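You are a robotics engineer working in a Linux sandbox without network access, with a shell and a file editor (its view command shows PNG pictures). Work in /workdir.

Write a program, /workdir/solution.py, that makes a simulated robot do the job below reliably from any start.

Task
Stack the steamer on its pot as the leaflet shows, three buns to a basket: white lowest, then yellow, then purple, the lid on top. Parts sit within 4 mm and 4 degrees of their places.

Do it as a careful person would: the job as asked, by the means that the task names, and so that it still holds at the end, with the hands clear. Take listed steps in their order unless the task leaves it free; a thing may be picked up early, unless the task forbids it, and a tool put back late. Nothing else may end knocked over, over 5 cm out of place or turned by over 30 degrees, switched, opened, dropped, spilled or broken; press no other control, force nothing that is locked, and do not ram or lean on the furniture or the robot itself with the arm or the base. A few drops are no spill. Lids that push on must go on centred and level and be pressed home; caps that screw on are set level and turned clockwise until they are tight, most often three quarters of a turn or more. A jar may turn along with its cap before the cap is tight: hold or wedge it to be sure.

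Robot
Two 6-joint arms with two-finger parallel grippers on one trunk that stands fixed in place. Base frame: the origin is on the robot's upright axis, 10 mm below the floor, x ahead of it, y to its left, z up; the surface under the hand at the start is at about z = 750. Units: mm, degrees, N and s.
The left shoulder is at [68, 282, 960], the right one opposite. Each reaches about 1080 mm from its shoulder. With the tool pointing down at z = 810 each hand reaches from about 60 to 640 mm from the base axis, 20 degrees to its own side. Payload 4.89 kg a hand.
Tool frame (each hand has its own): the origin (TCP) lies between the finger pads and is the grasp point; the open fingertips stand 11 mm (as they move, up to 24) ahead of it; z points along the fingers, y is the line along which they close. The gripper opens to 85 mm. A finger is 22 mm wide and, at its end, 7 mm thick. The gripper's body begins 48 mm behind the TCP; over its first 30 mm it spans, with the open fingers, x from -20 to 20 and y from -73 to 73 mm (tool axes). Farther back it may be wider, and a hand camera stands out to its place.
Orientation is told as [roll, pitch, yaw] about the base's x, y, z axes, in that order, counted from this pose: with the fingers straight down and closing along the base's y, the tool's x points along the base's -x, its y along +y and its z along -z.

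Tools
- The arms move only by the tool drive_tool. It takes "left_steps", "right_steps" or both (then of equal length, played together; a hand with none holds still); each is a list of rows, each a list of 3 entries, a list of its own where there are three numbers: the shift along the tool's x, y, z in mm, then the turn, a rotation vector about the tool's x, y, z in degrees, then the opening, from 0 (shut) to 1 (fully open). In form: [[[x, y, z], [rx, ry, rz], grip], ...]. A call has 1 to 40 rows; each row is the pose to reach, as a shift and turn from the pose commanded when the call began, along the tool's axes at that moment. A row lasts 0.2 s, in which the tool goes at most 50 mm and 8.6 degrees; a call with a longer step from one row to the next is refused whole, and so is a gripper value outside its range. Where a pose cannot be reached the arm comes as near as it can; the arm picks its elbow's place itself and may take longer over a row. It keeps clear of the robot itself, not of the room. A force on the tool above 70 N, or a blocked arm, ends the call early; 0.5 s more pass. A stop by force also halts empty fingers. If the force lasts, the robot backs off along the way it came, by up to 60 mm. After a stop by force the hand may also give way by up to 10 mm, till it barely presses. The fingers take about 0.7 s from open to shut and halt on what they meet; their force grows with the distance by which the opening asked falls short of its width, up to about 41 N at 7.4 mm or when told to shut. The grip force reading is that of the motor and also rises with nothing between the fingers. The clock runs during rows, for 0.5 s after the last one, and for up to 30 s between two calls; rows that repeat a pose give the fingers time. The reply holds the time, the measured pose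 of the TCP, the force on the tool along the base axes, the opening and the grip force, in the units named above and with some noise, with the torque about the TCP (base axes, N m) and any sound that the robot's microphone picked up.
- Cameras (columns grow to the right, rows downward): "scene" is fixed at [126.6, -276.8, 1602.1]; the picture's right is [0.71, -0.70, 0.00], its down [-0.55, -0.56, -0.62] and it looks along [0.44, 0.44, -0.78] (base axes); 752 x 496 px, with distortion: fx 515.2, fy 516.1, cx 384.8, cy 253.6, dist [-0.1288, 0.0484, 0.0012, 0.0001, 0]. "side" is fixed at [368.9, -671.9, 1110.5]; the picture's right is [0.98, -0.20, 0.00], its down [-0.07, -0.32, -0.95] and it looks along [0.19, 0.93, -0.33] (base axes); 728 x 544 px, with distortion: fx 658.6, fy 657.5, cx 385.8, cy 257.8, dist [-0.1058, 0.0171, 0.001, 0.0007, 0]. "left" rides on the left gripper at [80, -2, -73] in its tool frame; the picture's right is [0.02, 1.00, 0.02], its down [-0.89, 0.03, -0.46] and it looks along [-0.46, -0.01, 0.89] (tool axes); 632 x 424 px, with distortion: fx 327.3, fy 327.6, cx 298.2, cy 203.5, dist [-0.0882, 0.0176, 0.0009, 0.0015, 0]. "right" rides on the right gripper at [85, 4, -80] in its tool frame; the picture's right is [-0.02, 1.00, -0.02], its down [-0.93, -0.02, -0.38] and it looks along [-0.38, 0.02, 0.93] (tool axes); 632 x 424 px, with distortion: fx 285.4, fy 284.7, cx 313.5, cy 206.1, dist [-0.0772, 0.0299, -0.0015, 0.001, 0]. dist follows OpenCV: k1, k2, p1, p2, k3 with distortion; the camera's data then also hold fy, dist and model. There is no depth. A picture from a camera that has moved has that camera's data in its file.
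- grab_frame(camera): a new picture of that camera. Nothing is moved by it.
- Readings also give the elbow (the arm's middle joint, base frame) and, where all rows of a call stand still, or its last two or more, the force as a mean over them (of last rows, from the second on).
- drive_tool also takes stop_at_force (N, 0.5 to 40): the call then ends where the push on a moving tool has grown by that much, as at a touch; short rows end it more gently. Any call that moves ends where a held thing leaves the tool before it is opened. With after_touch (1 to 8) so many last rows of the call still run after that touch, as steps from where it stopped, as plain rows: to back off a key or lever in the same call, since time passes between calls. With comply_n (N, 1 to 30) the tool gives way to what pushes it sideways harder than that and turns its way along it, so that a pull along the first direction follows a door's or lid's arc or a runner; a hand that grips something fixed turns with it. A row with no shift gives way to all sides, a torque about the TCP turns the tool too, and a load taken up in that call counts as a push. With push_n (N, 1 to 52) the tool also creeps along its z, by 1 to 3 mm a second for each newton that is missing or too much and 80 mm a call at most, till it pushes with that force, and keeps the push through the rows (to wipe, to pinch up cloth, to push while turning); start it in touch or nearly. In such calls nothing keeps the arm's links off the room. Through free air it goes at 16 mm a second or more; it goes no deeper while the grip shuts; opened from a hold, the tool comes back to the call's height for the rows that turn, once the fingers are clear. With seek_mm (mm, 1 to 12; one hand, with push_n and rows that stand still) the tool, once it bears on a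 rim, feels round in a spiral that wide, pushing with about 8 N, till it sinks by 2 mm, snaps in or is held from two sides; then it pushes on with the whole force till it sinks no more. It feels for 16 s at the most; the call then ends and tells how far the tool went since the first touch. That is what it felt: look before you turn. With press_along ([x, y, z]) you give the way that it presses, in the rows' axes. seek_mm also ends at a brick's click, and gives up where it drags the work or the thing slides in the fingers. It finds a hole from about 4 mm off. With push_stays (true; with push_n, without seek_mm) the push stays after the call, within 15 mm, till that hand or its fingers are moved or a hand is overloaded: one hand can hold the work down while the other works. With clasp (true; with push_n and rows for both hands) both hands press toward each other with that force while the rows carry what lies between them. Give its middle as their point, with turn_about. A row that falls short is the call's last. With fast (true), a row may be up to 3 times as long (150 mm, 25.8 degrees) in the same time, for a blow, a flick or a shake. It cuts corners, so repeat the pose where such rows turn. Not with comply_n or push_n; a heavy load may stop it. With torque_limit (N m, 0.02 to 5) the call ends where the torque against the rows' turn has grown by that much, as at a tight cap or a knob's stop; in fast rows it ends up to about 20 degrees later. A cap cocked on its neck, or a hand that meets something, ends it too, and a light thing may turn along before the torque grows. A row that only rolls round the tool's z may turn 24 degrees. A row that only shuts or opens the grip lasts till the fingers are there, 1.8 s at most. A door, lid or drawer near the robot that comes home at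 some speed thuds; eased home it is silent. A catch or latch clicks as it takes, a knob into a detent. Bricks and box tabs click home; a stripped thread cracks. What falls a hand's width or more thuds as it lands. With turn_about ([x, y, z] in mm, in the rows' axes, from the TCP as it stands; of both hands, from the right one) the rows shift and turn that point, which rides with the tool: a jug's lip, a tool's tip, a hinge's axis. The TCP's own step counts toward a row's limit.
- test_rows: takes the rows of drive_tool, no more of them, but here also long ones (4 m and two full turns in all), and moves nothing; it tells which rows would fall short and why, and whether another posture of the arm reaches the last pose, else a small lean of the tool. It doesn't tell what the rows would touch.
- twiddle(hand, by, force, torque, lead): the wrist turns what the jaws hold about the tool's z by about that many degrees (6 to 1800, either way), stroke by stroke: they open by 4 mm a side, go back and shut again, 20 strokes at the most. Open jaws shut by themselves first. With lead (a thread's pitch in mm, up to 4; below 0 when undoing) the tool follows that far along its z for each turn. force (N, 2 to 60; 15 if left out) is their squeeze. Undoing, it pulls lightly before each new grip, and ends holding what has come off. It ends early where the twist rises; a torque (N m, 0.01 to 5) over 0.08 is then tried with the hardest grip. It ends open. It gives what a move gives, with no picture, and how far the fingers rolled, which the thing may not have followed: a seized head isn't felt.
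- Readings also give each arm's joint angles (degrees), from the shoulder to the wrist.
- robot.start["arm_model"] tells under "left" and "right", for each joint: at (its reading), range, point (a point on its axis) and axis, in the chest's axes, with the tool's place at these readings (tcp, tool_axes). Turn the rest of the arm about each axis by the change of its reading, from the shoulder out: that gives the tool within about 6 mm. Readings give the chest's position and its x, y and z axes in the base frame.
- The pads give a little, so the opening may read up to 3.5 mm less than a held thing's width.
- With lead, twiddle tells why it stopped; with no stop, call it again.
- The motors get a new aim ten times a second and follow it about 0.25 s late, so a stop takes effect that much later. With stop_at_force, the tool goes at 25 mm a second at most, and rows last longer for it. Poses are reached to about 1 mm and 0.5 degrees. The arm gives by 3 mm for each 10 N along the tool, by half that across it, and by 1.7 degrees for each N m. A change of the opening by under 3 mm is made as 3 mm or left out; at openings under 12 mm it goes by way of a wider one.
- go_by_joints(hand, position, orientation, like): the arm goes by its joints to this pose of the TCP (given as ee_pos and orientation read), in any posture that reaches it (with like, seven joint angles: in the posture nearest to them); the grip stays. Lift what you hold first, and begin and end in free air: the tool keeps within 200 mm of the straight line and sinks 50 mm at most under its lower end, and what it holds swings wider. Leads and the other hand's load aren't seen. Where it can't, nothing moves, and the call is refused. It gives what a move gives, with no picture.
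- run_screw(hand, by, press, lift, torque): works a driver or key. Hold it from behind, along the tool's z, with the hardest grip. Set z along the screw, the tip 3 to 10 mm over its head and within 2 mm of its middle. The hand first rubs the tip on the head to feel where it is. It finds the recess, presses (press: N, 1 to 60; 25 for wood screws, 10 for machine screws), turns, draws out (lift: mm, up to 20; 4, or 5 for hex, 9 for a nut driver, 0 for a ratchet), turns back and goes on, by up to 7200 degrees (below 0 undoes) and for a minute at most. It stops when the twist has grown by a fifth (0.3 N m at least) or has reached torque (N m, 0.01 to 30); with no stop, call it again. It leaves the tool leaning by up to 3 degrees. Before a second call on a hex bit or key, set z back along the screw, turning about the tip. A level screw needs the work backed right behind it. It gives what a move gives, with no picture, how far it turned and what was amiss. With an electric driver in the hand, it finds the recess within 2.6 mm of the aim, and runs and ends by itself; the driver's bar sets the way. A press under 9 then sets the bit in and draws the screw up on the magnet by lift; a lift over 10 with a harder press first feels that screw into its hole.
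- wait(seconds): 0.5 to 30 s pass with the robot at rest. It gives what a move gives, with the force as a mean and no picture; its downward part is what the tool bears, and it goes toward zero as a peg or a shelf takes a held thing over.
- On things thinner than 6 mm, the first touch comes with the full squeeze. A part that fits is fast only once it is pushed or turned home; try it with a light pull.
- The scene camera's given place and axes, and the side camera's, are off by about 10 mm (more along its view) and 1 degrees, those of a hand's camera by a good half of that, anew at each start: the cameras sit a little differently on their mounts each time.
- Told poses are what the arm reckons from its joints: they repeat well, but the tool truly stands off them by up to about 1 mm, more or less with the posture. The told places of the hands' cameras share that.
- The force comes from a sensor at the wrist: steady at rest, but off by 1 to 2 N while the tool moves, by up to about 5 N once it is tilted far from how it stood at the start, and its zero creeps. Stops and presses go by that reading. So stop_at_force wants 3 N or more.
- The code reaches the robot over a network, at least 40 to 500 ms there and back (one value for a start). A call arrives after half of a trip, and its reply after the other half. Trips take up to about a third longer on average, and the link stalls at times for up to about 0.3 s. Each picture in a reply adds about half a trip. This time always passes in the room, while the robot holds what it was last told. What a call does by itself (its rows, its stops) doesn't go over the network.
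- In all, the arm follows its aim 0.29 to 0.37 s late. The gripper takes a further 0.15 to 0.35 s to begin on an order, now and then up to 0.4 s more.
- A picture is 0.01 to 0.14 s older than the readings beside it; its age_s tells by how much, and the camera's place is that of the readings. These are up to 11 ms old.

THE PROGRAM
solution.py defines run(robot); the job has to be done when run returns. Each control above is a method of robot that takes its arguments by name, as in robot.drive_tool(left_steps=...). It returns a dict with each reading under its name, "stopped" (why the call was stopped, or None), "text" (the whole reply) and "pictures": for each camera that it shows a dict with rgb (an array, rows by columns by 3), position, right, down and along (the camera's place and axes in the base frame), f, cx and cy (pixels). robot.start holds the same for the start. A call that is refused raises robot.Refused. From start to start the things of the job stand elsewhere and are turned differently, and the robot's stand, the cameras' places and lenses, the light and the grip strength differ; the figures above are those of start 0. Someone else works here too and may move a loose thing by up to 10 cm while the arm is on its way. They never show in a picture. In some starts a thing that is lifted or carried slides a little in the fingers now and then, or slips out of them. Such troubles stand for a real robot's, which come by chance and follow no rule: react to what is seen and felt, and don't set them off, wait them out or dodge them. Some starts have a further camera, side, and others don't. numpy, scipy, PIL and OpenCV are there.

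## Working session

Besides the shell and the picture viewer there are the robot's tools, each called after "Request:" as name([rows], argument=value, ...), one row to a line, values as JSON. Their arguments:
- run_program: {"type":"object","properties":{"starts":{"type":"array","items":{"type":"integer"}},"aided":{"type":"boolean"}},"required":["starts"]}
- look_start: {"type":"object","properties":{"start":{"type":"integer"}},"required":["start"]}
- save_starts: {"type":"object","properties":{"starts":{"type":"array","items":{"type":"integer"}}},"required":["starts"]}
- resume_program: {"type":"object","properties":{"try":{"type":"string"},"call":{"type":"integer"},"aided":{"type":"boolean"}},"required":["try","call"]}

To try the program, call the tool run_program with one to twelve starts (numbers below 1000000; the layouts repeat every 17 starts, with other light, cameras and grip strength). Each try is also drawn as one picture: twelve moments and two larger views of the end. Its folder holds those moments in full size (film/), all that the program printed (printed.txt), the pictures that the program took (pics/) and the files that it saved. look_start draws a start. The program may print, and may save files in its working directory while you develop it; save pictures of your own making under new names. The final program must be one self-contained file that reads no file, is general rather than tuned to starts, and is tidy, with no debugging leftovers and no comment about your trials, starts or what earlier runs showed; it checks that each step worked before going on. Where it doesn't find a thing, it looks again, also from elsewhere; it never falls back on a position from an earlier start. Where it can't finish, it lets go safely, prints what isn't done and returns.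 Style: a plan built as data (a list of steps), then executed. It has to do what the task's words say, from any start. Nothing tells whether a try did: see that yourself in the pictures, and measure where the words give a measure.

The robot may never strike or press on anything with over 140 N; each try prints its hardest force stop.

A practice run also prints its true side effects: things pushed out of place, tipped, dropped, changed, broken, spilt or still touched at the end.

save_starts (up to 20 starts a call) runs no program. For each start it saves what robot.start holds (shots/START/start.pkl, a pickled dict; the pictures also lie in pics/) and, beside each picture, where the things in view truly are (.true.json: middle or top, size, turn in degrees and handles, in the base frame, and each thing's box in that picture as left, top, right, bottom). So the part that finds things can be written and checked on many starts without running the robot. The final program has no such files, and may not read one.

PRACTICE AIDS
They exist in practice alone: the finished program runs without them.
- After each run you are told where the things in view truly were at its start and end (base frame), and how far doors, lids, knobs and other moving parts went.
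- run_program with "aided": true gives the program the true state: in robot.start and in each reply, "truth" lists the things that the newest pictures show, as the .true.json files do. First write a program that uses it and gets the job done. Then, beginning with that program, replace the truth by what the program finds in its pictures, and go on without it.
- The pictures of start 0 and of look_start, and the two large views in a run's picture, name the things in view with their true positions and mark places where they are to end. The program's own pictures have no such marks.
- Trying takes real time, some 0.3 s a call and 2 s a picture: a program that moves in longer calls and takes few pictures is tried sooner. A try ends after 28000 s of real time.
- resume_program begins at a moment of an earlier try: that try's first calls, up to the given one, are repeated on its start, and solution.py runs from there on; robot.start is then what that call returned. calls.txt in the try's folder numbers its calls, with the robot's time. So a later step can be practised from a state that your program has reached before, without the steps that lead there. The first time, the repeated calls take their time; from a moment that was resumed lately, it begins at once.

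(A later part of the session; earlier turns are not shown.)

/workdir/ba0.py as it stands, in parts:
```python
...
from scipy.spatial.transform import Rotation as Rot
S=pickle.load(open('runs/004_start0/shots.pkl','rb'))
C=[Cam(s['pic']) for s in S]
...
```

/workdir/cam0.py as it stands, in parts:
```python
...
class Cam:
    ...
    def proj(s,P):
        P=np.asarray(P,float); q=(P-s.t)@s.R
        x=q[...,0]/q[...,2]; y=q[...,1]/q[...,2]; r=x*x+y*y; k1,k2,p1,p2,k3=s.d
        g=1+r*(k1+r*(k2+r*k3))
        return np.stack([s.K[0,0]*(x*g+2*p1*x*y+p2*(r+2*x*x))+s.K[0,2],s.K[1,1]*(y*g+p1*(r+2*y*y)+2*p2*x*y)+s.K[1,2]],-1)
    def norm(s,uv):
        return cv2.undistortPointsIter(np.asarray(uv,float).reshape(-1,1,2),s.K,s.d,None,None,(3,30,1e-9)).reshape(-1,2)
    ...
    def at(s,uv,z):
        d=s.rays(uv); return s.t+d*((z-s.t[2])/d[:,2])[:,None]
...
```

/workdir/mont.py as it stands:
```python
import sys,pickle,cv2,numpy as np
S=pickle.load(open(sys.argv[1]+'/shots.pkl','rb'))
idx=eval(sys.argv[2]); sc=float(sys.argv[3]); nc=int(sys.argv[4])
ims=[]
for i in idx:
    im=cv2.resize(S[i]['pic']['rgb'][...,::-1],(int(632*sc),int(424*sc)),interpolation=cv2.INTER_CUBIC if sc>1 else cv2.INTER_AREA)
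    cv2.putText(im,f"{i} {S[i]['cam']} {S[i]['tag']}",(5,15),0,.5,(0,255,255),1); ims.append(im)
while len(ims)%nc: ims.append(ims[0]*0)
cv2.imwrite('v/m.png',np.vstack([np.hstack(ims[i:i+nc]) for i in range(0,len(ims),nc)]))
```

View /workdir/v/m.png

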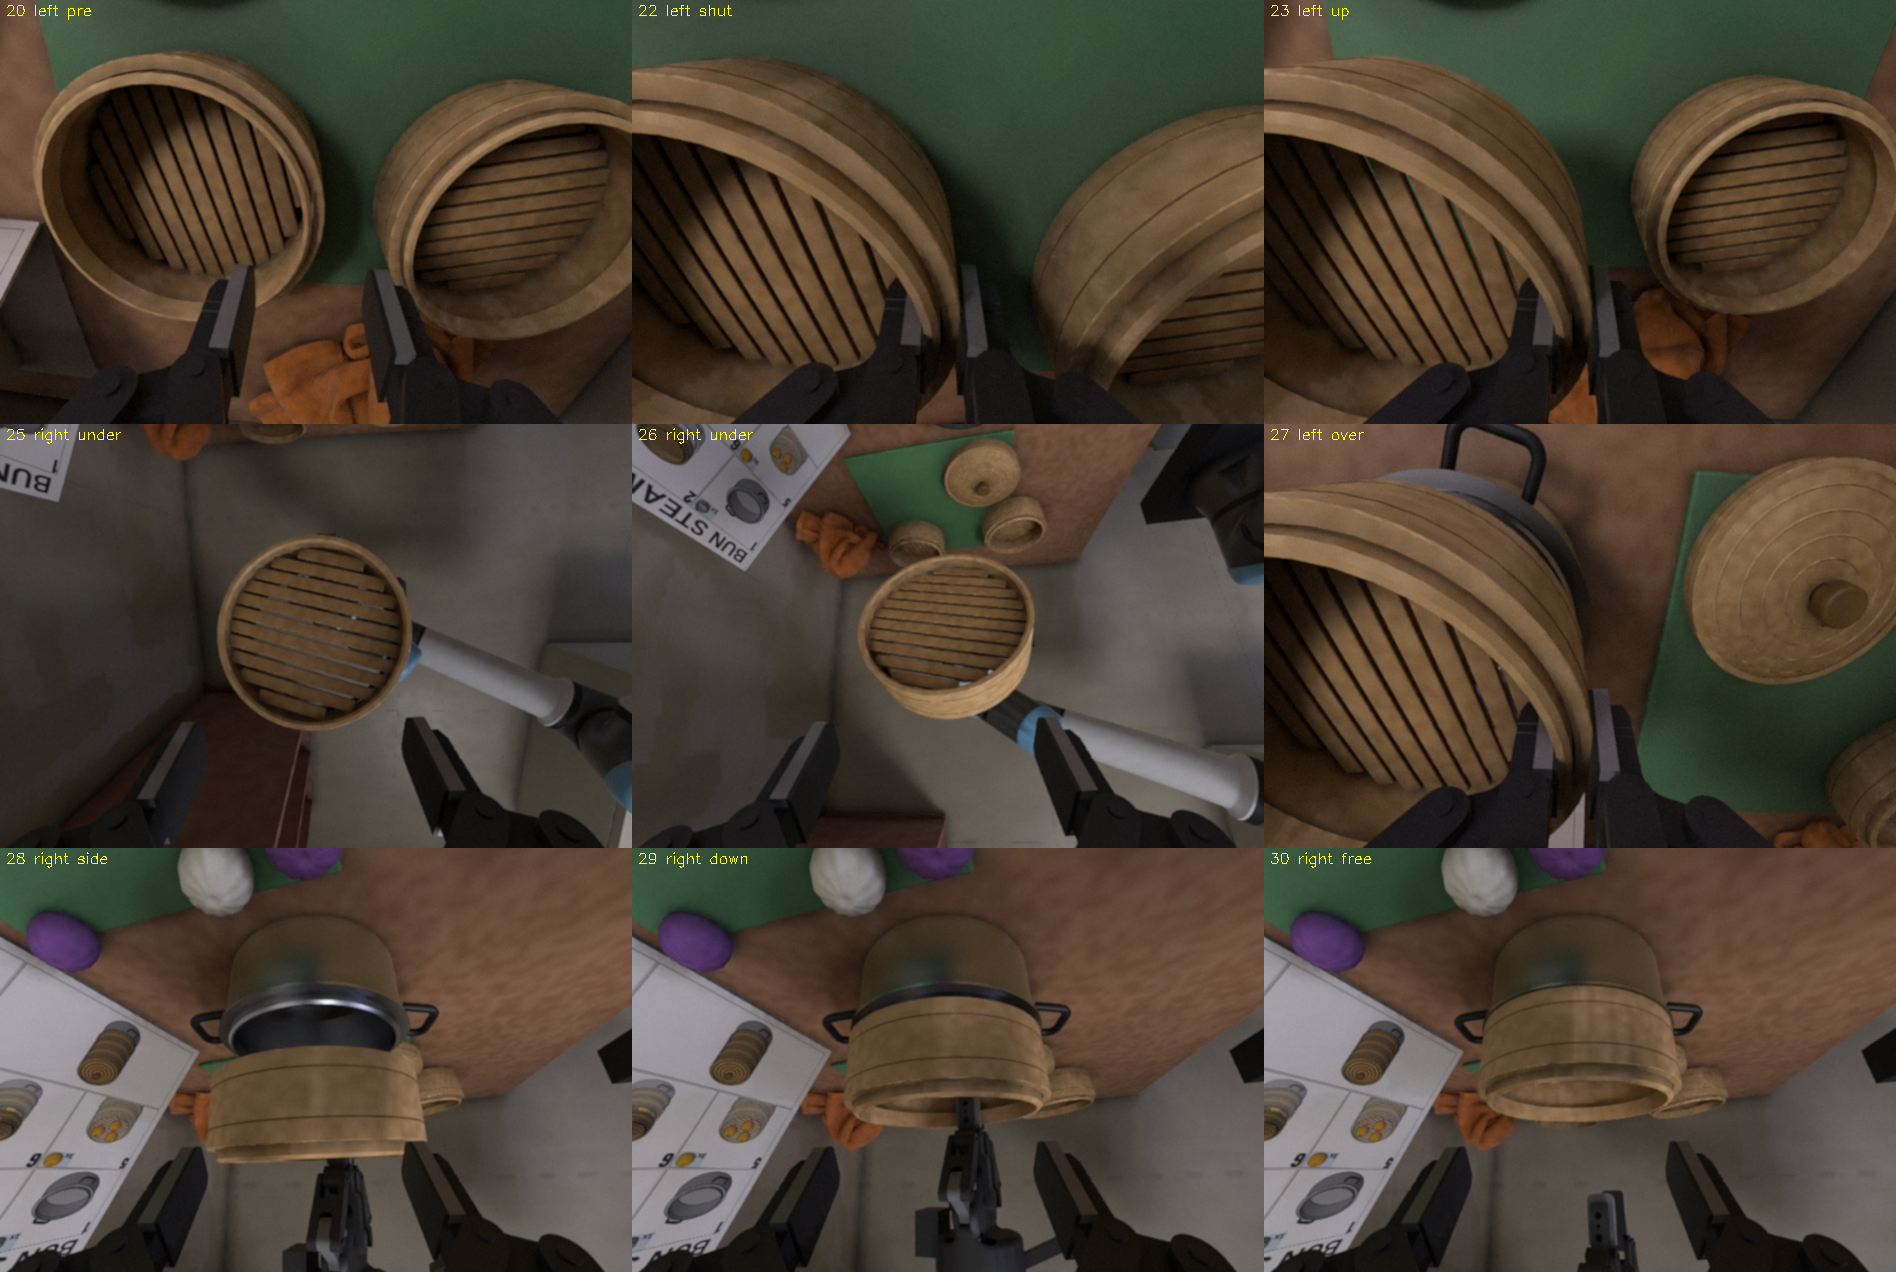

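```bash
cd /workdir; mkdir -p src; cat > cal0.py <<'E'
from cam0 import *
import pickle,itertools,copy,time,sys
from scipy.optimize import least_squares
from scipy.spatial.transform import Rotation as Rot
def fixed(c,x):
    d=copy.copy(c); d.t=c.t+c.R@x[:3]; d.R=c.R@Rot.from_rotvec(x[3:6],degrees=True).as_matrix(); return d
def rect(c,T,z,px,half):
    g=np.arange(-half,half,px)
    P=np.stack(np.broadcast_arrays(T[0]+g[None,:],T[1]+g[:,None],z),-1)
    L=np.log(c.rgb.astype(np.float32).sum(2)+20)
    m=np.ones(L.shape,np.float32); m[270:]=0
    uv=c.proj(P).astype(np.float32)
    im=cv2.remap(cv2.GaussianBlur(L,(0,0),.7),uv[...,0],uv[...,1],cv2.INTER_LINEAR,borderMode=cv2.BORDER_REPLICATE)
    ok=cv2.remap(m,uv[...,0],uv[...,1],cv2.INTER_LINEAR)>.99
    ok&=((P-c.t)@c.R[:,2])>.5*np.linalg.norm(P-c.t,axis=-1)
    b=cv2.GaussianBlur(im,(0,0),1)-cv2.GaussianBlur(im,(0,0),5)
    b=b/np.sqrt(cv2.GaussianBlur(b*b,(0,0),6)+1e-6)
    return b,ok,g
def calibrate(C,T,z0,verbose=False):
    x=np.r_[np.zeros(6),z0]
    for px,srch,sc in((2,14,1.5),(1.25,4,.4)):
        D=[fixed(c,x) for c in C]
        I=[rect(c,T,x[6],px,230) for c in D]
        M=[];h=int(24/px)
        for i,j in itertools.combinations(range(len(C)),2):
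            a,oa,g=I[i];b,ob,_=I[j];A=[];B=[]
            for r in range(h+srch,len(g)-h-srch,h):
                for q in range(h+srch,len(g)-h-srch,h):
                    if not(oa[r-h:r+h+1,q-h:q+h+1].all() and ob[r-h:r+h+1,q-h:q+h+1].all()): continue
                    s=cv2.matchTemplate(b[r-h-srch:r+h+srch+1,q-h-srch:q+h+srch+1],a[r-h:r+h+1,q-h:q+h+1],cv2.TM_CCOEFF_NORMED)
                    _,v,_,(u,w)=cv2.minMaxLoc(s)
                    if v<.7 or not(0<u<2*srch and 0<w<2*srch): continue
                    du=.5*(s[w,u-1]-s[w,u+1])/(s[w,u-1]-2*v+s[w,u+1]); dw=.5*(s[w-1,u]-s[w+1,u])/(s[w-1,u]-2*v+s[w+1,u])
                    A.append([T[0]+g[q],T[1]+g[r],x[6]]);B.append([T[0]+g[q]+(u+du-srch)*px,T[1]+g[r]+(w+dw-srch)*px,x[6]])
            if A: M.append((i,j,(np.array(A)-D[i].t)@D[i].R,(np.array(B)-D[j].t)@D[j].R))
        def res(x):
            D=[fixed(c,x) for c in C]; out=[]
            for i,j,a,b in M:
                a=a@D[i].R.T;b=b@D[j].R.T
                out.append(((D[i].t+a*((x[6]-D[i].t[2])/a[:,2:]))-(D[j].t+b*((x[6]-D[j].t[2])/b[:,2:])))[:,:2].ravel())
            return np.concatenate(out)
        x=least_squares(res,x,loss='soft_l1',f_scale=sc).x
        x=least_squares(res,x,loss='cauchy',f_scale=sc).x
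        e=res(x)
    if verbose: print(x.round(2),len(e)//2,np.median(abs(e)).round(3))
    return x
if __name__=='__main__':
    S=pickle.load(open('runs/005_start0/shots.pkl','rb'))
    for o,T in((0,[470,220]),(10,[450,-150])):
        for idx in (range(10),[0,1,2,6],[0,2,6],[1,4,7],[5,2,7],[0,3,8,9],[1,2,3,5],[5,4,6,1]):
            t=time.time();print(list(idx),end=' ');calibrate([Cam(S[o+i]['pic']) for i in idx],T,742,True)
        print(time.time()-t)
E
python3 cal0.py
```

```text
[0, 1, 2, 3, 4, 5, 6, 7, 8, 9] [-1.250e+00 -4.320e+00  1.800e-01 -1.400e-01 -1.200e-01 -3.000e-01
  7.504e+02] 2849 0.25
[0, 1, 2, 6] [ 7.4000e-01  1.7100e+00  2.8404e+02  2.2500e+00  4.3000e-01 -8.3900e+00
  7.5377e+02] 35 0.139
[0, 2, 6] Traceback (most recent call last):
  File "/workdir/cal0.py", line 51, in <module>
    t=time.time();print(list(idx),end=' ');calibrate([Cam(S[o+i]['pic']) for i in idx],T,742,True)
                                           ~~~~~~~~~^^^^^^^^^^^^^^^^^^^^^^^^^^^^^^^^^^^^^^^^^^^^^^
  File "/workdir/cal0.py", line 42, in calibrate
    x=least_squares(res,x,loss='soft_l1',f_scale=sc).x
      ~~~~~~~~~~~~~^^^^^^^^^^^^^^^^^^^^^^^^^^^^^^^^^
    return func(*args, **kwargs)
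    vector_fun = VectorFunction(
        fun_wrapped,
    ...<6 lines>...
        workers=workers
    )
    self._update_fun()
    ~~~~~~~~~~~~~~~~^^
    self.f = self.fun_wrapped(xp_copy(self.x))
             ~~~~~~~~~~~~~~~~^^^^^^^^^^^^^^^^^
    return np.atleast_1d(self.fun(x))
                         ~~~~~~~~^^^
    return self.f(x, *self.args, **self.kwargs)
           ~~~~~~^^^^^^^^^^^^^^^^^^^^^^^^^^^^^^
  File "/workdir/cal0.py", line 41, in res
    return np.concatenate(out)
           ~~~~~~~~~~~~~~^^^^^
ValueError: need at least one array to concatenate
```

```bash
cd /workdir; cat > src/a_head.py <<'E'
"""Stack a bamboo steamer on its pot: three baskets with three buns each, then the lid.

The hand cameras are first calibrated on the table top. Every part is then found by fitting
its known shape to pictures, and each step of PLAN is repeated until pictures confirm it.
Lengths are in mm and angles in degrees, in the robot's base frame.
"""
import copy
import itertools
import math
from dataclasses import dataclass, field, replace

import cv2
import numpy as np
from scipy.ndimage import maximum_filter
from scipy.optimize import least_squares, minimize
from scipy.spatial.transform import Rotation

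E
cat > src/c_geom.py <<'E'

# ---------------------------------------------------------------- geometry

UP = np.array([0.0, 0.0, 1.0])
FINGERS_DOWN = np.diag([-1.0, 1.0, -1.0])


def norm(v):
    return np.linalg.norm(v, axis=-1)


def unit(v):
    return v / np.maximum(norm(v), 1e-9)[..., None]


def wrap(angle, period=360.0):
    return (angle + period / 2) % period - period / 2


def heading(v):
    return math.degrees(math.atan2(v[1], v[0]))


def toward(angle):
    return np.array([math.cos(math.radians(angle)), math.sin(math.radians(angle)), 0.0])


def spin(vector):
    return Rotation.from_rotvec(vector, degrees=True).as_matrix()


def spin_vector(matrix):
    return Rotation.from_matrix(matrix).as_rotvec(degrees=True)


def angle_between(a, b):
    return math.degrees(math.atan2(norm(np.cross(a, b)), a @ b))


def swing(a, b):
    """The shortest rotation that takes direction a to direction b."""
    return spin(unit(np.cross(a, b)) * angle_between(a, b))


def tool_axes(roll, pitch, yaw):
    return Rotation.from_euler('xyz', [roll, pitch, yaw], degrees=True).as_matrix() @ FINGERS_DOWN


def apart(a, b):
    """Distance as seen from above."""
    return norm((a - b)[..., :2])


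def tip_length(opening):
    """How far the fingertips stand ahead of the TCP; they swing on an arc."""
    return math.sqrt(57.0 ** 2 - (opening / 2 - 6.0) ** 2) - 32.8


def finger_boxes(opening):
    """The pads and their links, each as x, y and z spans in the tool frame."""
    half, tip = opening / 2, tip_length(opening)
    one_side = [((-11, 11), (half, half + 8), (tip - 20, tip)),
                ((-11, 11), (half, half + 15), (tip - 38, tip - 20)),
                ((-14, 14), (half + 2, half + 30), (tip - 52, tip - 36)),
                ((-20, 20), (half - 14, max(half + 31, 54)), (tip - 78, tip - 50))]
    return [(x, (side * y[0], side * y[1]), z) for side in (1, -1) for x, y, z in one_side]

E
cat > src/d_view.py <<'E'

# ---------------------------------------------------------------- pictures

class View:
    """One picture, with the camera's lens and place."""

    def __init__(self, picture):
        self.rgb = np.asarray(picture['rgb'], np.float32)
        self.pos = np.array(picture['position'], float)
        u, _, v = np.linalg.svd(np.array([picture[k] for k in ('right', 'down', 'along')], float).T)
        self.axes = u @ v
        self.focal = np.array([picture['f'], picture.get('fy', picture['f'])])
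        self.centre = np.array([picture['cx'], picture['cy']])
        self.dist = np.array(picture.get('dist', np.zeros(5)), float)
        self.log = np.log(cv2.GaussianBlur(self.rgb, (0, 0), 0.7) + 12.0)
        self.free = np.zeros(self.rgb.shape[:2], np.float32)
        self.free[3:-3, 3:-3] = 1.0

    def corrected(self, error):
        """The same picture, with the camera shifted and turned along its own axes."""
        view = copy.copy(self)
        view.pos = self.pos + self.axes @ error[:3]
        view.axes = self.axes @ spin(error[3:6])
        return view

    def project(self, points):
        local = (points - self.pos) @ self.axes
        depth = np.maximum(local[..., 2], 0.4 * norm(local))
        x, y = local[..., 0] / depth, local[..., 1] / depth
        k1, k2, p1, p2, k3 = self.dist
        r = x * x + y * y
        gain = 1 + r * (k1 + r * (k2 + r * k3))
        bent = np.stack([x * gain + 2 * p1 * x * y + p2 * (r + 2 * x * x),
                         y * gain + p1 * (r + 2 * y * y) + 2 * p2 * x * y], -1)
        return bent * self.focal + self.centre

    def hide(self, corners, margin=4):
        """Leave out what a convex body with these corners covers."""
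        hull = cv2.convexHull(np.round(self.project(corners)).astype(np.int32))
        cv2.fillConvexPoly(self.free, hull, 0.0)
        cv2.polylines(self.free, [hull], True, 0.0, 2 * margin)

    def shows(self, pixels):
        return sample(self.free, pixels) > 0.99


def sample(image, pixels):
    """Interpolate an image at an array of (column, row) places."""
    shape = pixels.shape[:-1]
    grid = pixels.reshape(-1, shape[-1], 2).astype(np.float32)
    values = cv2.remap(image, grid, None, cv2.INTER_LINEAR, borderMode=cv2.BORDER_REPLICATE)
    return values.reshape(shape + image.shape[2:])


def blur(image, sigma):
    return cv2.GaussianBlur(image, (0, 0), sigma)


def level_grid(centre, half, pitch):
    """Points of a level square; columns run along x and rows along y."""
    steps = np.arange(-round(half / pitch), round(half / pitch) + 1) * pitch
    return centre + np.stack(np.broadcast_arrays(steps[None, :], steps[:, None], 0.0), -1)


def peak_offset(before, at, after):
    """Where the parabola through three neighbouring values has its top."""
    return np.clip(0.5 * (before - after) / np.minimum(before - 2 * at + after, -1e-9), -1, 1)


def table_matches(views, centre, pitch, reach):
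    """Pairs of camera rays that meet the same patch of table texture."""
    grid = level_grid(centre, 260, pitch)
    half, maps = int(18 / pitch), []
    for view in views:
        pixels = view.project(grid)
        grey = sample(view.log, pixels).mean(-1)
        detail = blur(grey, 1) - blur(grey, 5)
        whole = cv2.erode(view.shows(pixels).astype(np.uint8), np.ones((2 * half + 1,) * 2))
        maps.append((detail / np.sqrt(blur(detail * detail, 6) + 1e-6), whole))
    wide = half + reach
    spots = list(itertools.product(range(wide, len(grid) - wide, half), repeat=2))
    matches = []
    for i, j in itertools.combinations(range(len(views)), 2):
        pairs = []
        for r, c in spots:
            if not (maps[i][1][r, c] and maps[j][1][r, c]):
                continue
            score = cv2.matchTemplate(maps[j][0][r - wide:r + wide + 1, c - wide:c + wide + 1],
                                      maps[i][0][r - half:r + half + 1, c - half:c + half + 1],
                                      cv2.TM_CCOEFF_NORMED)
            _, best, _, (u, v) = cv2.minMaxLoc(score)
            if best > 0.7 and 0 < u < 2 * reach and 0 < v < 2 * reach:
                shift = [u - reach + peak_offset(*score[v, u - 1:u + 2]),
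                         v - reach + peak_offset(*score[v - 1:v + 2, u]), 0.0]
                pairs.append([grid[r, c], grid[r, c] + pitch * np.array(shift)])
        if pairs:
            ends = np.array(pairs).transpose(1, 0, 2)
            matches.append([(k, (end - views[k].pos) @ views[k].axes) for k, end in zip((i, j), ends)])
    return matches


def calibrate(views, centre):
    """A hand camera's mounting error and the table's height, such that all views agree.

    Also returns how many patches of the table agree with the result.
    """
    guess = np.r_[np.zeros(6), centre[2]]
    spread = np.array([6, 6, 6, 0.6, 0.6, 0.6, 30])

    def misfit(x, matches):
        fixed = [view.corrected(x) for view in views]
        gaps = [0.3 * (x - guess) / spread]
        for pair in matches:
            hits = []
            for k, rays in pair:
                rays = rays @ fixed[k].axes.T
                hits.append(fixed[k].pos + rays * (x[6] - fixed[k].pos[2]) / rays[:, 2:])
            height = sum(fixed[k].pos[2] - x[6] for k, _ in pair)
            gaps.append((hits[0] - hits[1])[:, :2].ravel() * 600 / height)
        return np.concatenate(gaps)

    x = guess
    for pitch, reach, noise in ((2.0, 16, 1.5), (2.0, 5, 0.8), (1.25, 4, 0.4)):
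        matches = table_matches([view.corrected(x) for view in views], np.r_[centre[:2], x[6]], pitch, reach)
        for loss in ('soft_l1', 'cauchy'):
            fit = least_squares(misfit, x, loss=loss, f_scale=noise, args=(matches,))
            x = fit.x
    return x[:6], x[6], int((norm(fit.fun[7:].reshape(-1, 2)) < 0.8).sum())

E
cat > lib.py <<'E'
import glob,pickle,time,sys
exec(compile(''.join(open(f).read() for f in sorted(glob.glob('/workdir/src/*.py'))),'/workdir/all.py','exec'))
open('/workdir/all.py','w').write(''.join(open(f).read() for f in sorted(glob.glob('/workdir/src/*.py'))))
np.set_printoptions(suppress=True,precision=2,linewidth=170)
def mkview(s,err=None):
    v=View(s['pic'])
    if err is not None: v=v.corrected(err)
    for h in ('left','right'):
        r=s['read']; p=np.array(r[h+'_ee_pos']); R=tool_axes(*r[h+'_orientation'])
        if h==s['cam']:
          for b in finger_boxes(r[h+'_opening']):
            v.hide(p+np.array(list(itertools.product(*b)))@R.T, 4 if err is not None else 18)
    return v
def grid_img(ims,nc,name='v/m.png'):
    ims=list(ims)
    while len(ims)%nc: ims.append(ims[0]*0)
    cv2.imwrite(name,np.clip(np.vstack([np.hstack(ims[i:i+nc]) for i in range(0,len(ims),nc)]),0,255).astype(np.uint8)[...,::-1])
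E
cat > t1.py <<'E'
from lib import *
S=pickle.load(open('runs/005_start0/shots.pkl','rb'))
for o,T in((0,[470,220]),(10,[450,-150])):
    for idx in (range(10),[0,1,2,6],[0,2,6],[1,4,7],[5,2,7],[0,3,8,9],[1,2,3,5],[5,4,6,1],[0,2,6,8,9]):
        t=time.time();print(list(idx),*calibrate([mkview(S[o+i]) for i in idx],np.r_[T,738]),round(time.time()-t,1))
E
python3 t1.py
```

```text
[0, 1, 2, 3, 4, 5, 6, 7, 8, 9] [-1.46 -4.   -0.4  -0.08 -0.08 -0.32] 750.5211649981599 6731 6.2
[0, 1, 2, 6] [-3.09 -3.9   5.47 -0.04  0.24 -0.91] 749.9758971430928 771 0.9
[0, 2, 6] [ -2.45  -5.   -65.55  -0.04   0.04  -0.57] 749.6005543998053 438 0.5
[1, 4, 7] [-1.96 -3.64 -2.09 -0.02 -0.02 -0.45] 750.5307149100439 445 0.4
[5, 2, 7] [-0.76 -3.07 -0.16  0.01 -0.22  0.27] 751.8584081217732 546 0.5
[0, 3, 8, 9] [-1.55 -3.11 57.21 -0.02  0.03 -0.67] 750.9128196364095 640 0.7
[1, 2, 3, 5] [-1.61 -3.6  -0.29 -0.03 -0.06 -0.31] 750.6048794600343 942 0.9
[5, 4, 6, 1] [-1.72 -3.69 -1.18 -0.04 -0.05 -0.26] 750.9552140994292 1035 0.9
[0, 2, 6, 8, 9] [-2.11 -3.34 40.7  -0.06  0.13 -0.84] 750.6107408205814 1042 1.1
[0, 1, 2, 3, 4, 5, 6, 7, 8, 9] [ 0.57 -0.47 -5.21  0.14 -0.34  0.07] 750.3728247306714 11021 8.0
[0, 1, 2, 6] [ 0.46 -0.32 -2.42  0.15 -0.31  0.  ] 750.362921207762 1201 1.1
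[0, 2, 6] [-0.27 -0.55 43.55  0.11 -0.17 -0.32] 750.1538598931354 440 0.5
[1, 4, 7] [ 0.42  0.14 -1.67  0.24 -0.33  0.01] 750.4226268126206 605 0.6
[5, 2, 7] [ 1.11  0.02 -5.27  0.18 -0.46  0.52] 752.0951055317082 765 0.7
[0, 3, 8, 9] [ 0.43 -0.27 -8.55  0.19 -0.32  0.02] 750.4414806078249 1609 1.2
[1, 2, 3, 5] [ 0.93 -0.08 -6.    0.19 -0.38  0.19] 750.837509992298 1479 1.1
[5, 4, 6, 1] [ 0.74 -0.27 -5.88  0.14 -0.36  0.23] 750.6898198513329 1542 1.1
[0, 2, 6, 8, 9] [ 0.34 -0.29  2.62  0.15 -0.3  -0.07] 750.3444763670864 2055 1.6
```

```bash
cd /workdir; cat > t2.py <<'E'
from lib import *
S=pickle.load(open('runs/004_start0/shots.pkl','rb'))+pickle.load(open('runs/002_start0/shots.pkl','rb'))[3:]+pickle.load(open('runs/005_start0/shots.pkl','rb'))[:22]
E={'left':np.array([-1.5,-3.9,-0.4,-0.06,-0.07,-0.31]),'right':np.array([0.65,-0.4,-5.5,0.15,-0.35,0.12])}
V=[mkview(s,E[s['cam']]) for s in S]
s=0.945
ims=[]
for c,zmax in (([734,367,758.3],66),([554,364,758.3],66),([571,146,750.3],84)):
    c=np.array(c,float)
    r=np.arange(0,90,.125); z=np.arange(zmax,-3,-.125)
    acc=np.zeros((len(z),len(r)));n=acc*0+1e-3
    bins=[[acc*0,n*1] for _ in range(12)]
    for v in V:
        if norm(v.pos-c)>330: continue
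        g=np.log(v.rgb+12)
        gx=cv2.Scharr(g,-1,1,0).mean(2)/32; gy=cv2.Scharr(g,-1,0,1).mean(2)/32
        m=np.hypot(gx,gy); m=np.tanh((m-blur(m,2))/.03)
        for a in range(0,360,15):
            e=toward(a)
            P=c+s*(r[None,::2,None]*e+z[::2,None,None]*UP)
            uv=v.project(P); ok=v.shows(uv)
            d=v.pos-(c+70*e+40*UP); k=int((math.degrees(math.atan2(d[2],d@e))%180)//15)
            bins[k][0]+=cv2.resize(sample(m,uv)*ok,acc.shape[::-1]); bins[k][1]+=cv2.resize(ok*1.,acc.shape[::-1])
    im=sum(a/(b+3) for a,b in bins)
    im=np.clip(im/im.max()*300,0,255)[...,None].repeat(3,2).astype(np.uint8)
    for q in range(0,90,10):
        im[::4,q*8]=(0,160,255); cv2.putText(im,str(q),(q*8+2,12),0,.4,(255,255,0))
        if q<=zmax: im[int((zmax-q)*8),::4]=(0,160,255); cv2.putText(im,str(q),(2,int((zmax-q)*8)-2),0,.4,(255,255,0))
    ims.append(np.pad(im,((0,700-len(im)),(0,0),(0,0))))
grid_img([np.hstack([ims[0][:,400:],ims[1],ims[2][:,400:]])],1)
E
time python3 t2.py
```

```text
real	0m9.602s
user	0m9.927s
sys	0m1.044s
```

View /workdir/v/m.png

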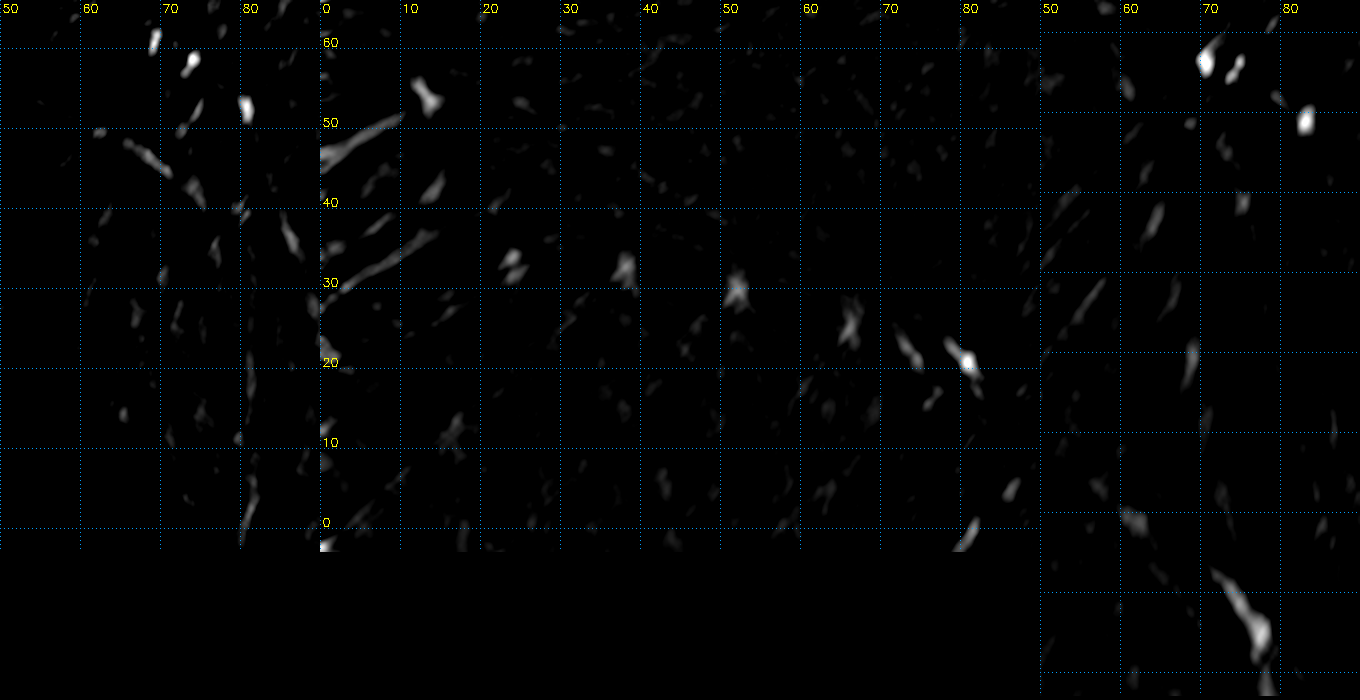

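```bash
cd /workdir; cat >> lib.py <<'E'
def crop(v,P,half,size=400,gain=1.3,draw=None):
    """virtual camera looking at P, upright, half-width in mm"""
    a=unit(P-v.pos); r=unit(np.cross(a,UP)) if abs(a[2])<.97 else unit(np.cross(a,[1,0,0.])); d=np.cross(a,r)
    g=(np.arange(size)-size/2)*2*half/size
    uv=v.project(P+g[None,:,None]*r+g[:,None,None]*d).astype(np.float32)
    im=np.clip(cv2.remap(v.rgb,uv,None,cv2.INTER_CUBIC)*gain,0,255).astype(np.uint8)
    for Q,col in (draw or []):
        Q=np.reshape(Q,(-1,3))-v.pos; Q=Q*(norm(P-v.pos)/(Q@a))[:,None]
        for q in Q: cv2.circle(im,(int(round(q@r*size/2/half+size/2)),int(round(q@d*size/2/half+size/2))),1,col,-1)
    return im
def ring(r,z,n=36): 
    a=np.arange(n)*2*np.pi/n; return np.c_[r*np.cos(a),r*np.sin(a),np.full(n,z)]
E
cat > t3.py <<'E'
from lib import *
A=pickle.load(open('runs/004_start0/shots.pkl','rb'));B=pickle.load(open('runs/002_start0/shots.pkl','rb'));C=pickle.load(open('runs/005_start0/shots.pkl','rb'))
E={'left':np.array([-1.5,-3.9,-0.4,-0.06,-0.07,-0.31]),'right':np.array([0.65,-0.4,-5.5,0.15,-0.35,0.12])}
m=lambda s:mkview(s,E[s['cam']])
lid=np.array([554,364,758.3]);pot=np.array([571,146,750.3]);s=.945
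side=View(pickle.load(open('shots/5/start.pkl','rb'))['pictures']['side'])
grid_img([crop(m(B[7]),lid+40*UP,30,draw=[(lid+s*ring(13,56,12),(0,255,0)),(lid+s*ring(13,36,12),(0,255,0))]),crop(m(A[16]),lid+30*UP,85),crop(m(A[19]),pot+65*UP,90),crop(m(A[20]),pot+65*UP,90),
 crop(m(C[28]),np.array([582,22,772.]),35),crop(m(A[19]),np.array([602,-69,772.]),35),crop(side,np.array([586,-155,760.]),45),crop(m(A[13]),np.array([734,367,800.]),90)],4)
E
python3 t3.py
```

```text
(no output)
```

View /workdir/v/m.png

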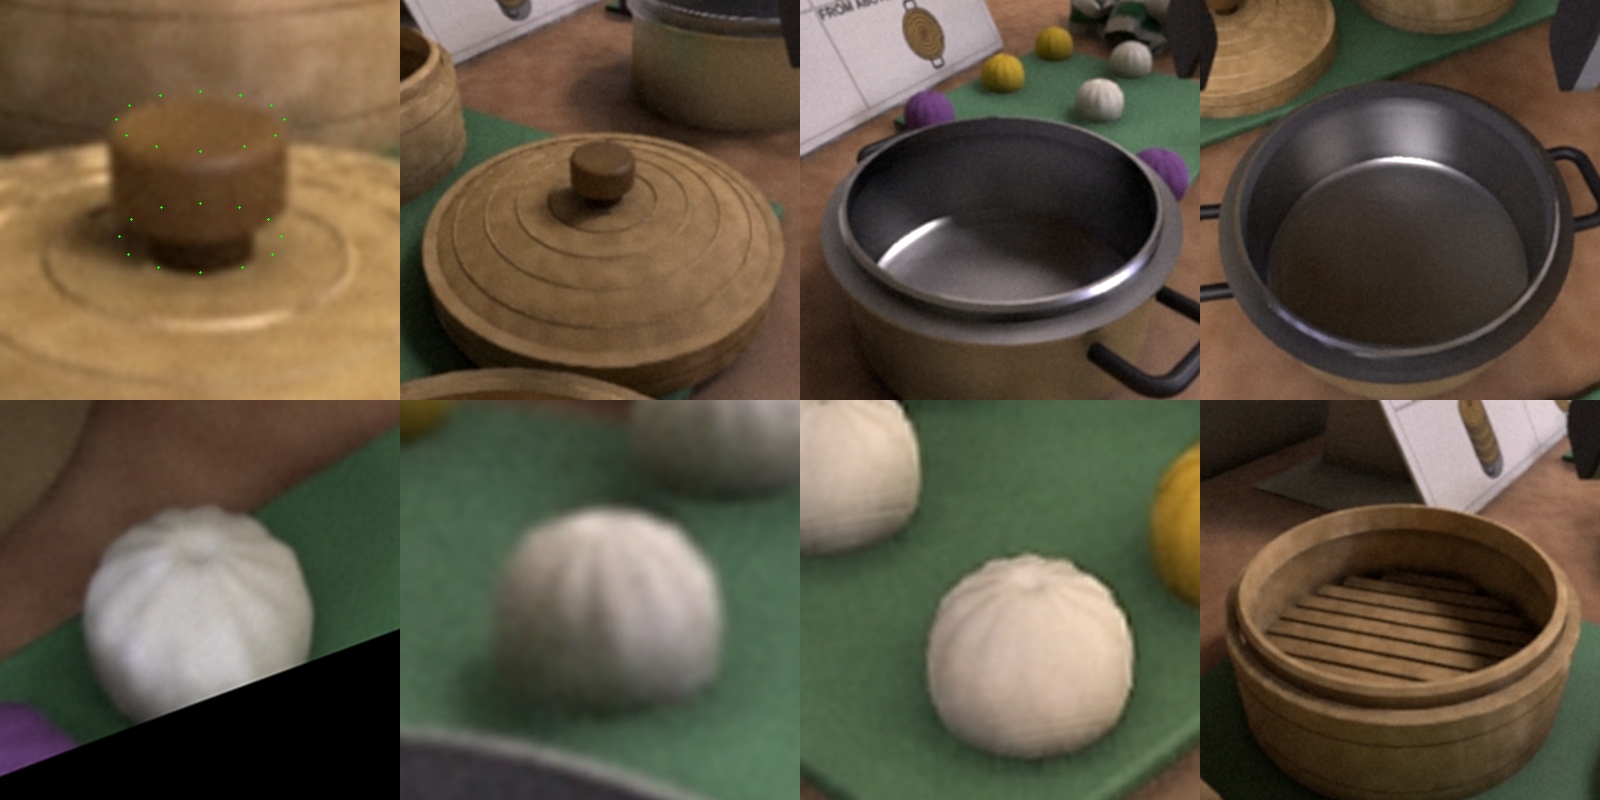

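```bash
cd /workdir; python3 mont.py runs/004_start0 "[21,22,23]" 1 3; python3 -c "
from cam0 import *
import pickle
S=pickle.load(open('runs/002_start0/shots.pkl','rb'))
c=Cam(S[8]['pic']); print(c.at(np.array([[1645-884,1200-1187],[1603-884,1650-1187]])/1.4,750).round())
for s,uv in ((11,[[1617-1280,99],[1790-1280,137]]),(3,[[238,545-424],[480,578-424]]),(10,[[915-640,62],[1140-640,97]]),(14,[[1578-1280,476-424],[1810-1280,510-424]]),(7,[[733-640,1000-848],[968-640,922-848]]),(12,[[280,484-424],[450,497-424]]),(8,[[1615-1280,905-848],[1870-1280,950-848]]),(4,[[770-640,520-424],[978-640,452-424]]),(5,[[1590-1280,528-424],[1790-1280,548-424]])):
    p=pickle.load(open(f'shots/{s}/start.pkl','rb'))['pictures']['scene']
    print(s,Cam(p).at(np.array(uv)*[752/640,496/424],740)[:,:2].round().tolist())
"
```

```text
[[348. 783. 750.]
 [843. 762. 750.]]
11 [[224.0, 832.0], [791.0, 896.0]]
3 [[165.0, 759.0], [959.0, 869.0]]
10 [[348.0, 753.0], [1098.0, 658.0]]
14 [[407.0, 779.0], [1198.0, 767.0]]
7 [[328.0, 730.0], [1089.0, 641.0]]
12 [[480.0, 837.0], [1039.0, 793.0]]
8 [[422.0, 761.0], [1199.0, 653.0]]
4 [[909.0, 840.0], [1527.0, 410.0]]
5 [[322.0, 818.0], [1003.0, 898.0]]
```

View /workdir/v/m.png

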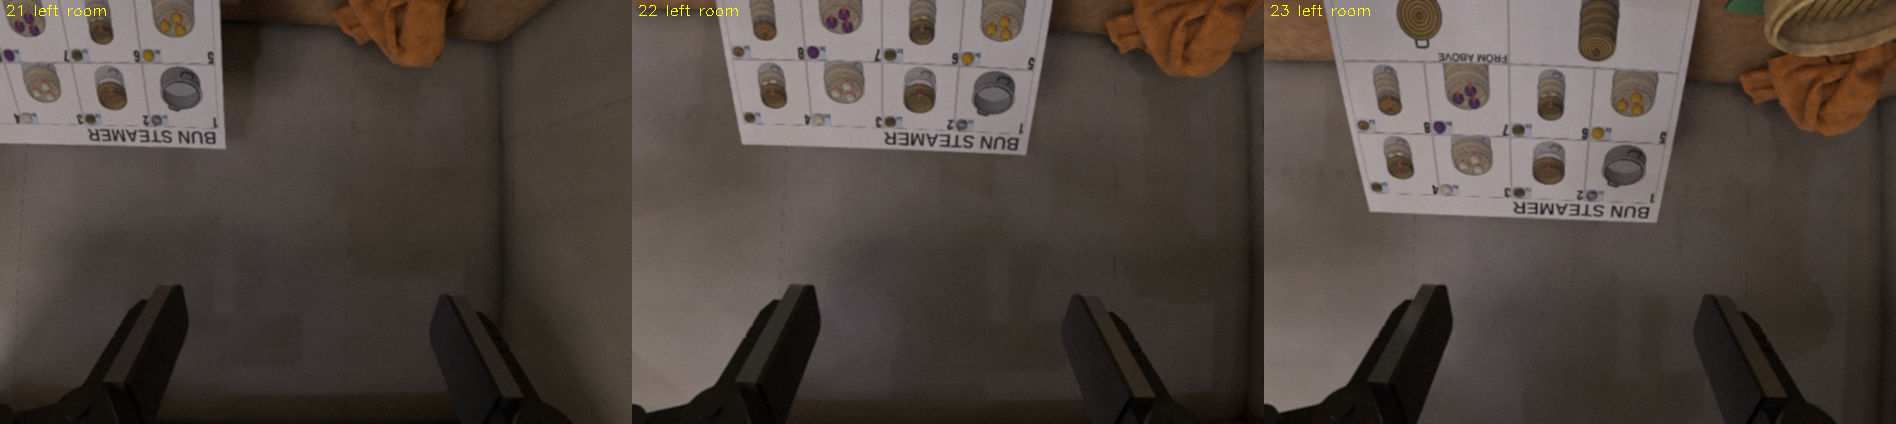

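```bash
cd /workdir; python3 -c "
from cam0 import *
import pickle
S=pickle.load(open('runs/005_start0/shots.pkl','rb'))
c=Cam(S[25]['pic']); d=c.rays([[205,692-424],[310,715-424]]); print((c.t+d*((765-c.t[1])/d[:,1])[:,None]).round())
c=Cam(S[26]['pic']); d=c.rays([[792-632,815-424],[945-632,818-424]]); print((c.t+d*((765-c.t[1])/d[:,1])[:,None]).round())
"; grep stopped runs/005_start0/printed.txt | cut -c130-700
```

```text
[[1079.  765. 1515.]
 [ 713.  765. 1578.]]
[[1178.  765. 1506.]
 [ 716.  765. 1496.]]
0 stopped in row 13 (left hand): the force on the tool changed by as much as was asked; the commanded pose now lies on the row's line, as far along as the tool got []
```

```bash
cd /workdir; cat >> src/c_geom.py <<'E'

def box_corners(box):
    return np.array(list(itertools.product(*box)), float)


@dataclass(frozen=True, eq=False)
class Pose:
    pos: np.ndarray
    axes: np.ndarray = field(default_factory=lambda: np.eye(3))

    def __matmul__(self, other):
        return Pose(self.place(other.pos), self.axes @ other.axes)

    def inverse(self):
        return Pose(-self.pos @ self.axes, self.axes.T)

    def place(self, points):
        return self.pos + points @ self.axes.T

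    def local(self, points):
        return (points - self.pos) @ self.axes

    def shifted(self, shift):
        return Pose(self.pos + shift, self.axes)

    def raised(self, height):
        return self.shifted(height * UP)

    def at_height(self, z):
        return self.raised(z - self.pos[2])

    @property
    def axis(self):
        return self.axes[:, 2]

E
cat > src/g_arm.py <<'E'

# ---------------------------------------------------------------- arms

class Setback(Exception):
    """An attempt at a step has gone wrong; the step may be tried afresh."""


@dataclass
class Posture:
    slack: float        # reach to spare, mm
    twist: float        # last joint
    bearing: float      # direction of the arm's plane
    joints: np.ndarray  # elbow and the three wrist joints

    @property
    def possible(self):
        return self.slack > 3 and abs(self.twist) < 172


class Arm:
    """One arm with its gripper and hand camera."""

    def __init__(self, robot, side):
        self.robot, self.side, self.reply = robot, side, robot.start
        model = robot.start['arm_model'][side]
        point, axis = np.array(model['point']), np.array(model['axis'])
        self.base = point[0] + robot.start['chest position']
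        self.upper = norm(np.cross(point[3] - point[1], axis[1]))
        self.fore = norm(np.cross(point[4] - point[3], axis[1]))
        self.sidestep = (point[5] - point[0]) @ axis[1]
        self.wrist = abs((point[6] - point[5]) @ axis[5])
        self.tool = abs((model['tcp'] - point[5]) @ axis[6])
        self.outward = np.sign(self.base[1])
        self.asked_opening = min(self.opening, FULL_OPENING)
        self.camera_error = None
        view = View(robot.start['pictures'].get(side) or self.picture())
        self.mount = self.pose.inverse() @ Pose(view.pos, view.axes)

    @property
    def pose(self):
        return Pose(np.array(self.reply[self.side + '_ee_pos'], float),
                    tool_axes(*self.reply[self.side + '_orientation']))

    @property
    def opening(self):
        return self.reply[self.side + '_opening']

    def picture(self):
        return self.robot.grab_frame(camera=self.side)['pictures'][self.side]

    def look(self):
        """A new view of the hand camera, with the fingers masked."""
        view = View(self.picture())
        if self.camera_error is not None:
            view = view.corrected(self.camera_error)
        for box in finger_boxes(self.opening):
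            view.hide(self.pose.place(box_corners(box)), 20 if self.camera_error is None else 5)
        return view

    def aiming(self, target, distance, axes):
        """The tool pose with these axes whose camera looks straight at the target."""
        return Pose(target - axes @ (self.mount.pos + distance * self.mount.axis), axes)

    def posture(self, pose):
        """Inverse kinematics, elbow up."""
        third = pose.pos - self.tool * pose.axis
        span = max(apart(third, self.base), abs(self.sidestep) + 1)
        bearing = heading(third - self.base) - math.degrees(math.asin(self.sidestep / span))
        ahead, across = toward(bearing), toward(bearing + 90)
        link = unit(ahead * -pose.axis[2] + UP * (pose.axis @ ahead))
        second = third - self.wrist * link
        first = second - self.sidestep * across
        out, up = (first - self.base) @ ahead, first[2] - self.base[2]
        reach = math.hypot(out, up)
        bend = (reach ** 2 + self.upper ** 2 - self.fore ** 2) / (2 * reach * self.upper)
        rise = math.atan2(up, out) + math.acos(min(1.0, bend))
        elbow = self.base + self.upper * (math.cos(rise) * ahead + math.sin(rise) * UP)
        twist = math.degrees(math.atan2(-link @ pose.axes[:, 1], -link @ pose.axes[:, 0]))
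        slack = min(self.upper + self.fore - reach, out - 150)
        return Posture(slack, twist, bearing, np.array([elbow, first, second, third]))

    def line(self, start, end, pace=1.0):
        """One pose per row from start to end, eased, turning the way the last joint allows."""
        first, last = (Rotation.from_matrix(p.axes @ FINGERS_DOWN).as_euler('xyz', degrees=True)
                       for p in (start, end))
        before, after = self.posture(start), self.posture(end)
        unwound = after.twist + after.bearing - before.twist - before.bearing
        turn, shift = last - first, end.pos - start.pos
        turn[2] = unwound + wrap(turn[2] - unwound)
        degrees = math.sqrt(turn @ turn + abs(turn[0] * turn[2]))
        count = math.ceil(max(norm(shift) / ROW_SHIFT, degrees / ROW_TURN) / pace + 1.0)
        steps = np.r_[0.5, np.ones(max(count - 2, 0)), 0.5]
        return [Pose(start.pos + share * shift, tool_axes(*(first + share * turn)))
                for share in np.cumsum(steps) / steps.sum()]

    def drive(self, rows, **options):
        self.reply = self.robot.drive_tool(**{self.side + '_steps': rows}, **options)
        return self.reply['stopped']

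    def follow(self, poses, opening=None, **options):
        """Pass through the poses, one per row. Returns why it stopped early, if it did."""
        if opening is not None:
            self.asked_opening = opening
        while poses:
            back, rows = self.pose.inverse(), []
            for pose in poses[:40]:
                step = back @ pose
                turn = spin_vector(step.axes)
                if rows and norm(turn) > 160:
                    break
                rows.append([step.pos.tolist(), turn.tolist(), self.asked_opening / FULL_OPENING])
            poses = poses[len(rows):]
            stopped = self.drive(rows, **options)
            if stopped:
                return stopped
        return None

    def move(self, *waypoints, opening=None, pace=1.0):
        """Move through free air."""
        legs = zip((self.pose,) + waypoints, waypoints)
        stopped = self.follow([pose for leg in legs for pose in self.line(*leg, pace)], opening)
        if stopped:
            raise Setback(f'the {self.side} hand was stopped: {stopped}')
        if norm(self.pose.pos - waypoints[-1].pos) > 10:
            raise Setback(f'the {self.side} hand fell short')

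    def feel(self, pose, force, pace=0.11):
        """Creep to the pose; tells whether a touch ended the move."""
        return bool(self.follow(self.line(self.pose, pose, pace), stop_at_force=force))

    def grip(self, opening):
        self.asked_opening = opening
        self.drive([[[0, 0, 0], [0, 0, 0], opening / FULL_OPENING]] * 3)

E
cat > src/b_const.py <<'E'
FULL_OPENING = 85.0
ROW_SHIFT, ROW_TURN = 45.0, 7.8

# Views for calibration: roll, pitch and yaw of the tool, its distance, and its aim's offset.
CALIBRATION_VIEWS = [((0, -10, 0), 360, (40, 0)), ((0, 15, 85), 250, (0, -30)), ((22, 25, 20), 300, (-40, -50)),
                     ((0, 28, 0), 230, (-30, 0)), ((-22, 20, -20), 330, (0, 50)), ((0, 15, -85), 370, (-40, 20))]
E
cat > dev_rec.py <<'E'

class Recorder:
    """development only: logs every call, keeps pictures with readings and truth"""
    def __init__(s, robot):
        s.r=robot; s.start=robot.start; s.Refused=robot.Refused; s.log=[]; s.last=robot.start
    def __getattr__(s, name):
        def call(**kw):
            r=getattr(s.r,name)(**kw); s.log.append((name,kw,r)); return r
        return call
    def save(s):
        import pickle
        pickle.dump((s.start,s.log),open('log.pkl','wb'))
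E
cat > dev_collect.py <<'E'

def run(robot):
    rec=Recorder(robot)
    try:
        A={h:Arm(rec,h) for h in('left','right')}
        park=lambda a:Pose(np.array([480,a.outward*400,1060.]),FINGERS_DOWN)
        T=robot.start['truth']
        for a in A.values(): a.move(park(a))
        for h,a in A.items():
            o=a.outward
            for x,pitch,ys in ((620,20,(420,300,180)),(760,0,(180,300,420))) if h=='left' else ((600,20,(-240,-120,0)),(680,5,(0,-120,-240))):
                for y in ys:
                    a.move(Pose(np.array([x,y,1090.]),tool_axes(0,pitch,0))); a.look()
            for rpy,d,off in CALIBRATION_VIEWS:
                p=a.aiming(np.array([520+off[0],o*80+off[1],745.]),d,tool_axes(*rpy)); a.move(p); a.look()
                q=a.posture(a.pose); print(h,q.slack.round(),round(q.twist,1),round(q.bearing,1),q.joints[0].round(),a.reply[h+'_joint angles'],a.reply[h+'_elbow'],(a.pose.pos-p.pos).round(1))
            a.move(Pose(a.pose.at_height(1000).pos,FINGERS_DOWN))
            for t in T:
                if ('steamer' in t['name'] and 'leaf' not in t['name'] and h=='left') or (h=='right' and 'frozen' in t['name'] and (t['tilt'] or t['centre'][0]%2<1)):
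                    c=np.array(t['centre'])
                    for pitch in (10,0,-10,-20,-30):
                        p=a.aiming(c,250 if h=='left' else 230,tool_axes(0,pitch,0 if h=='right' else heading(c-a.base)))
                        if a.posture(p).possible: a.move(p); a.look(); break
            a.move(park(a))
    finally:
        rec.save(); print(' '*3000)
E
cat src/*.py dev_rec.py dev_collect.py > solution.py
```

```text
(no output)
```

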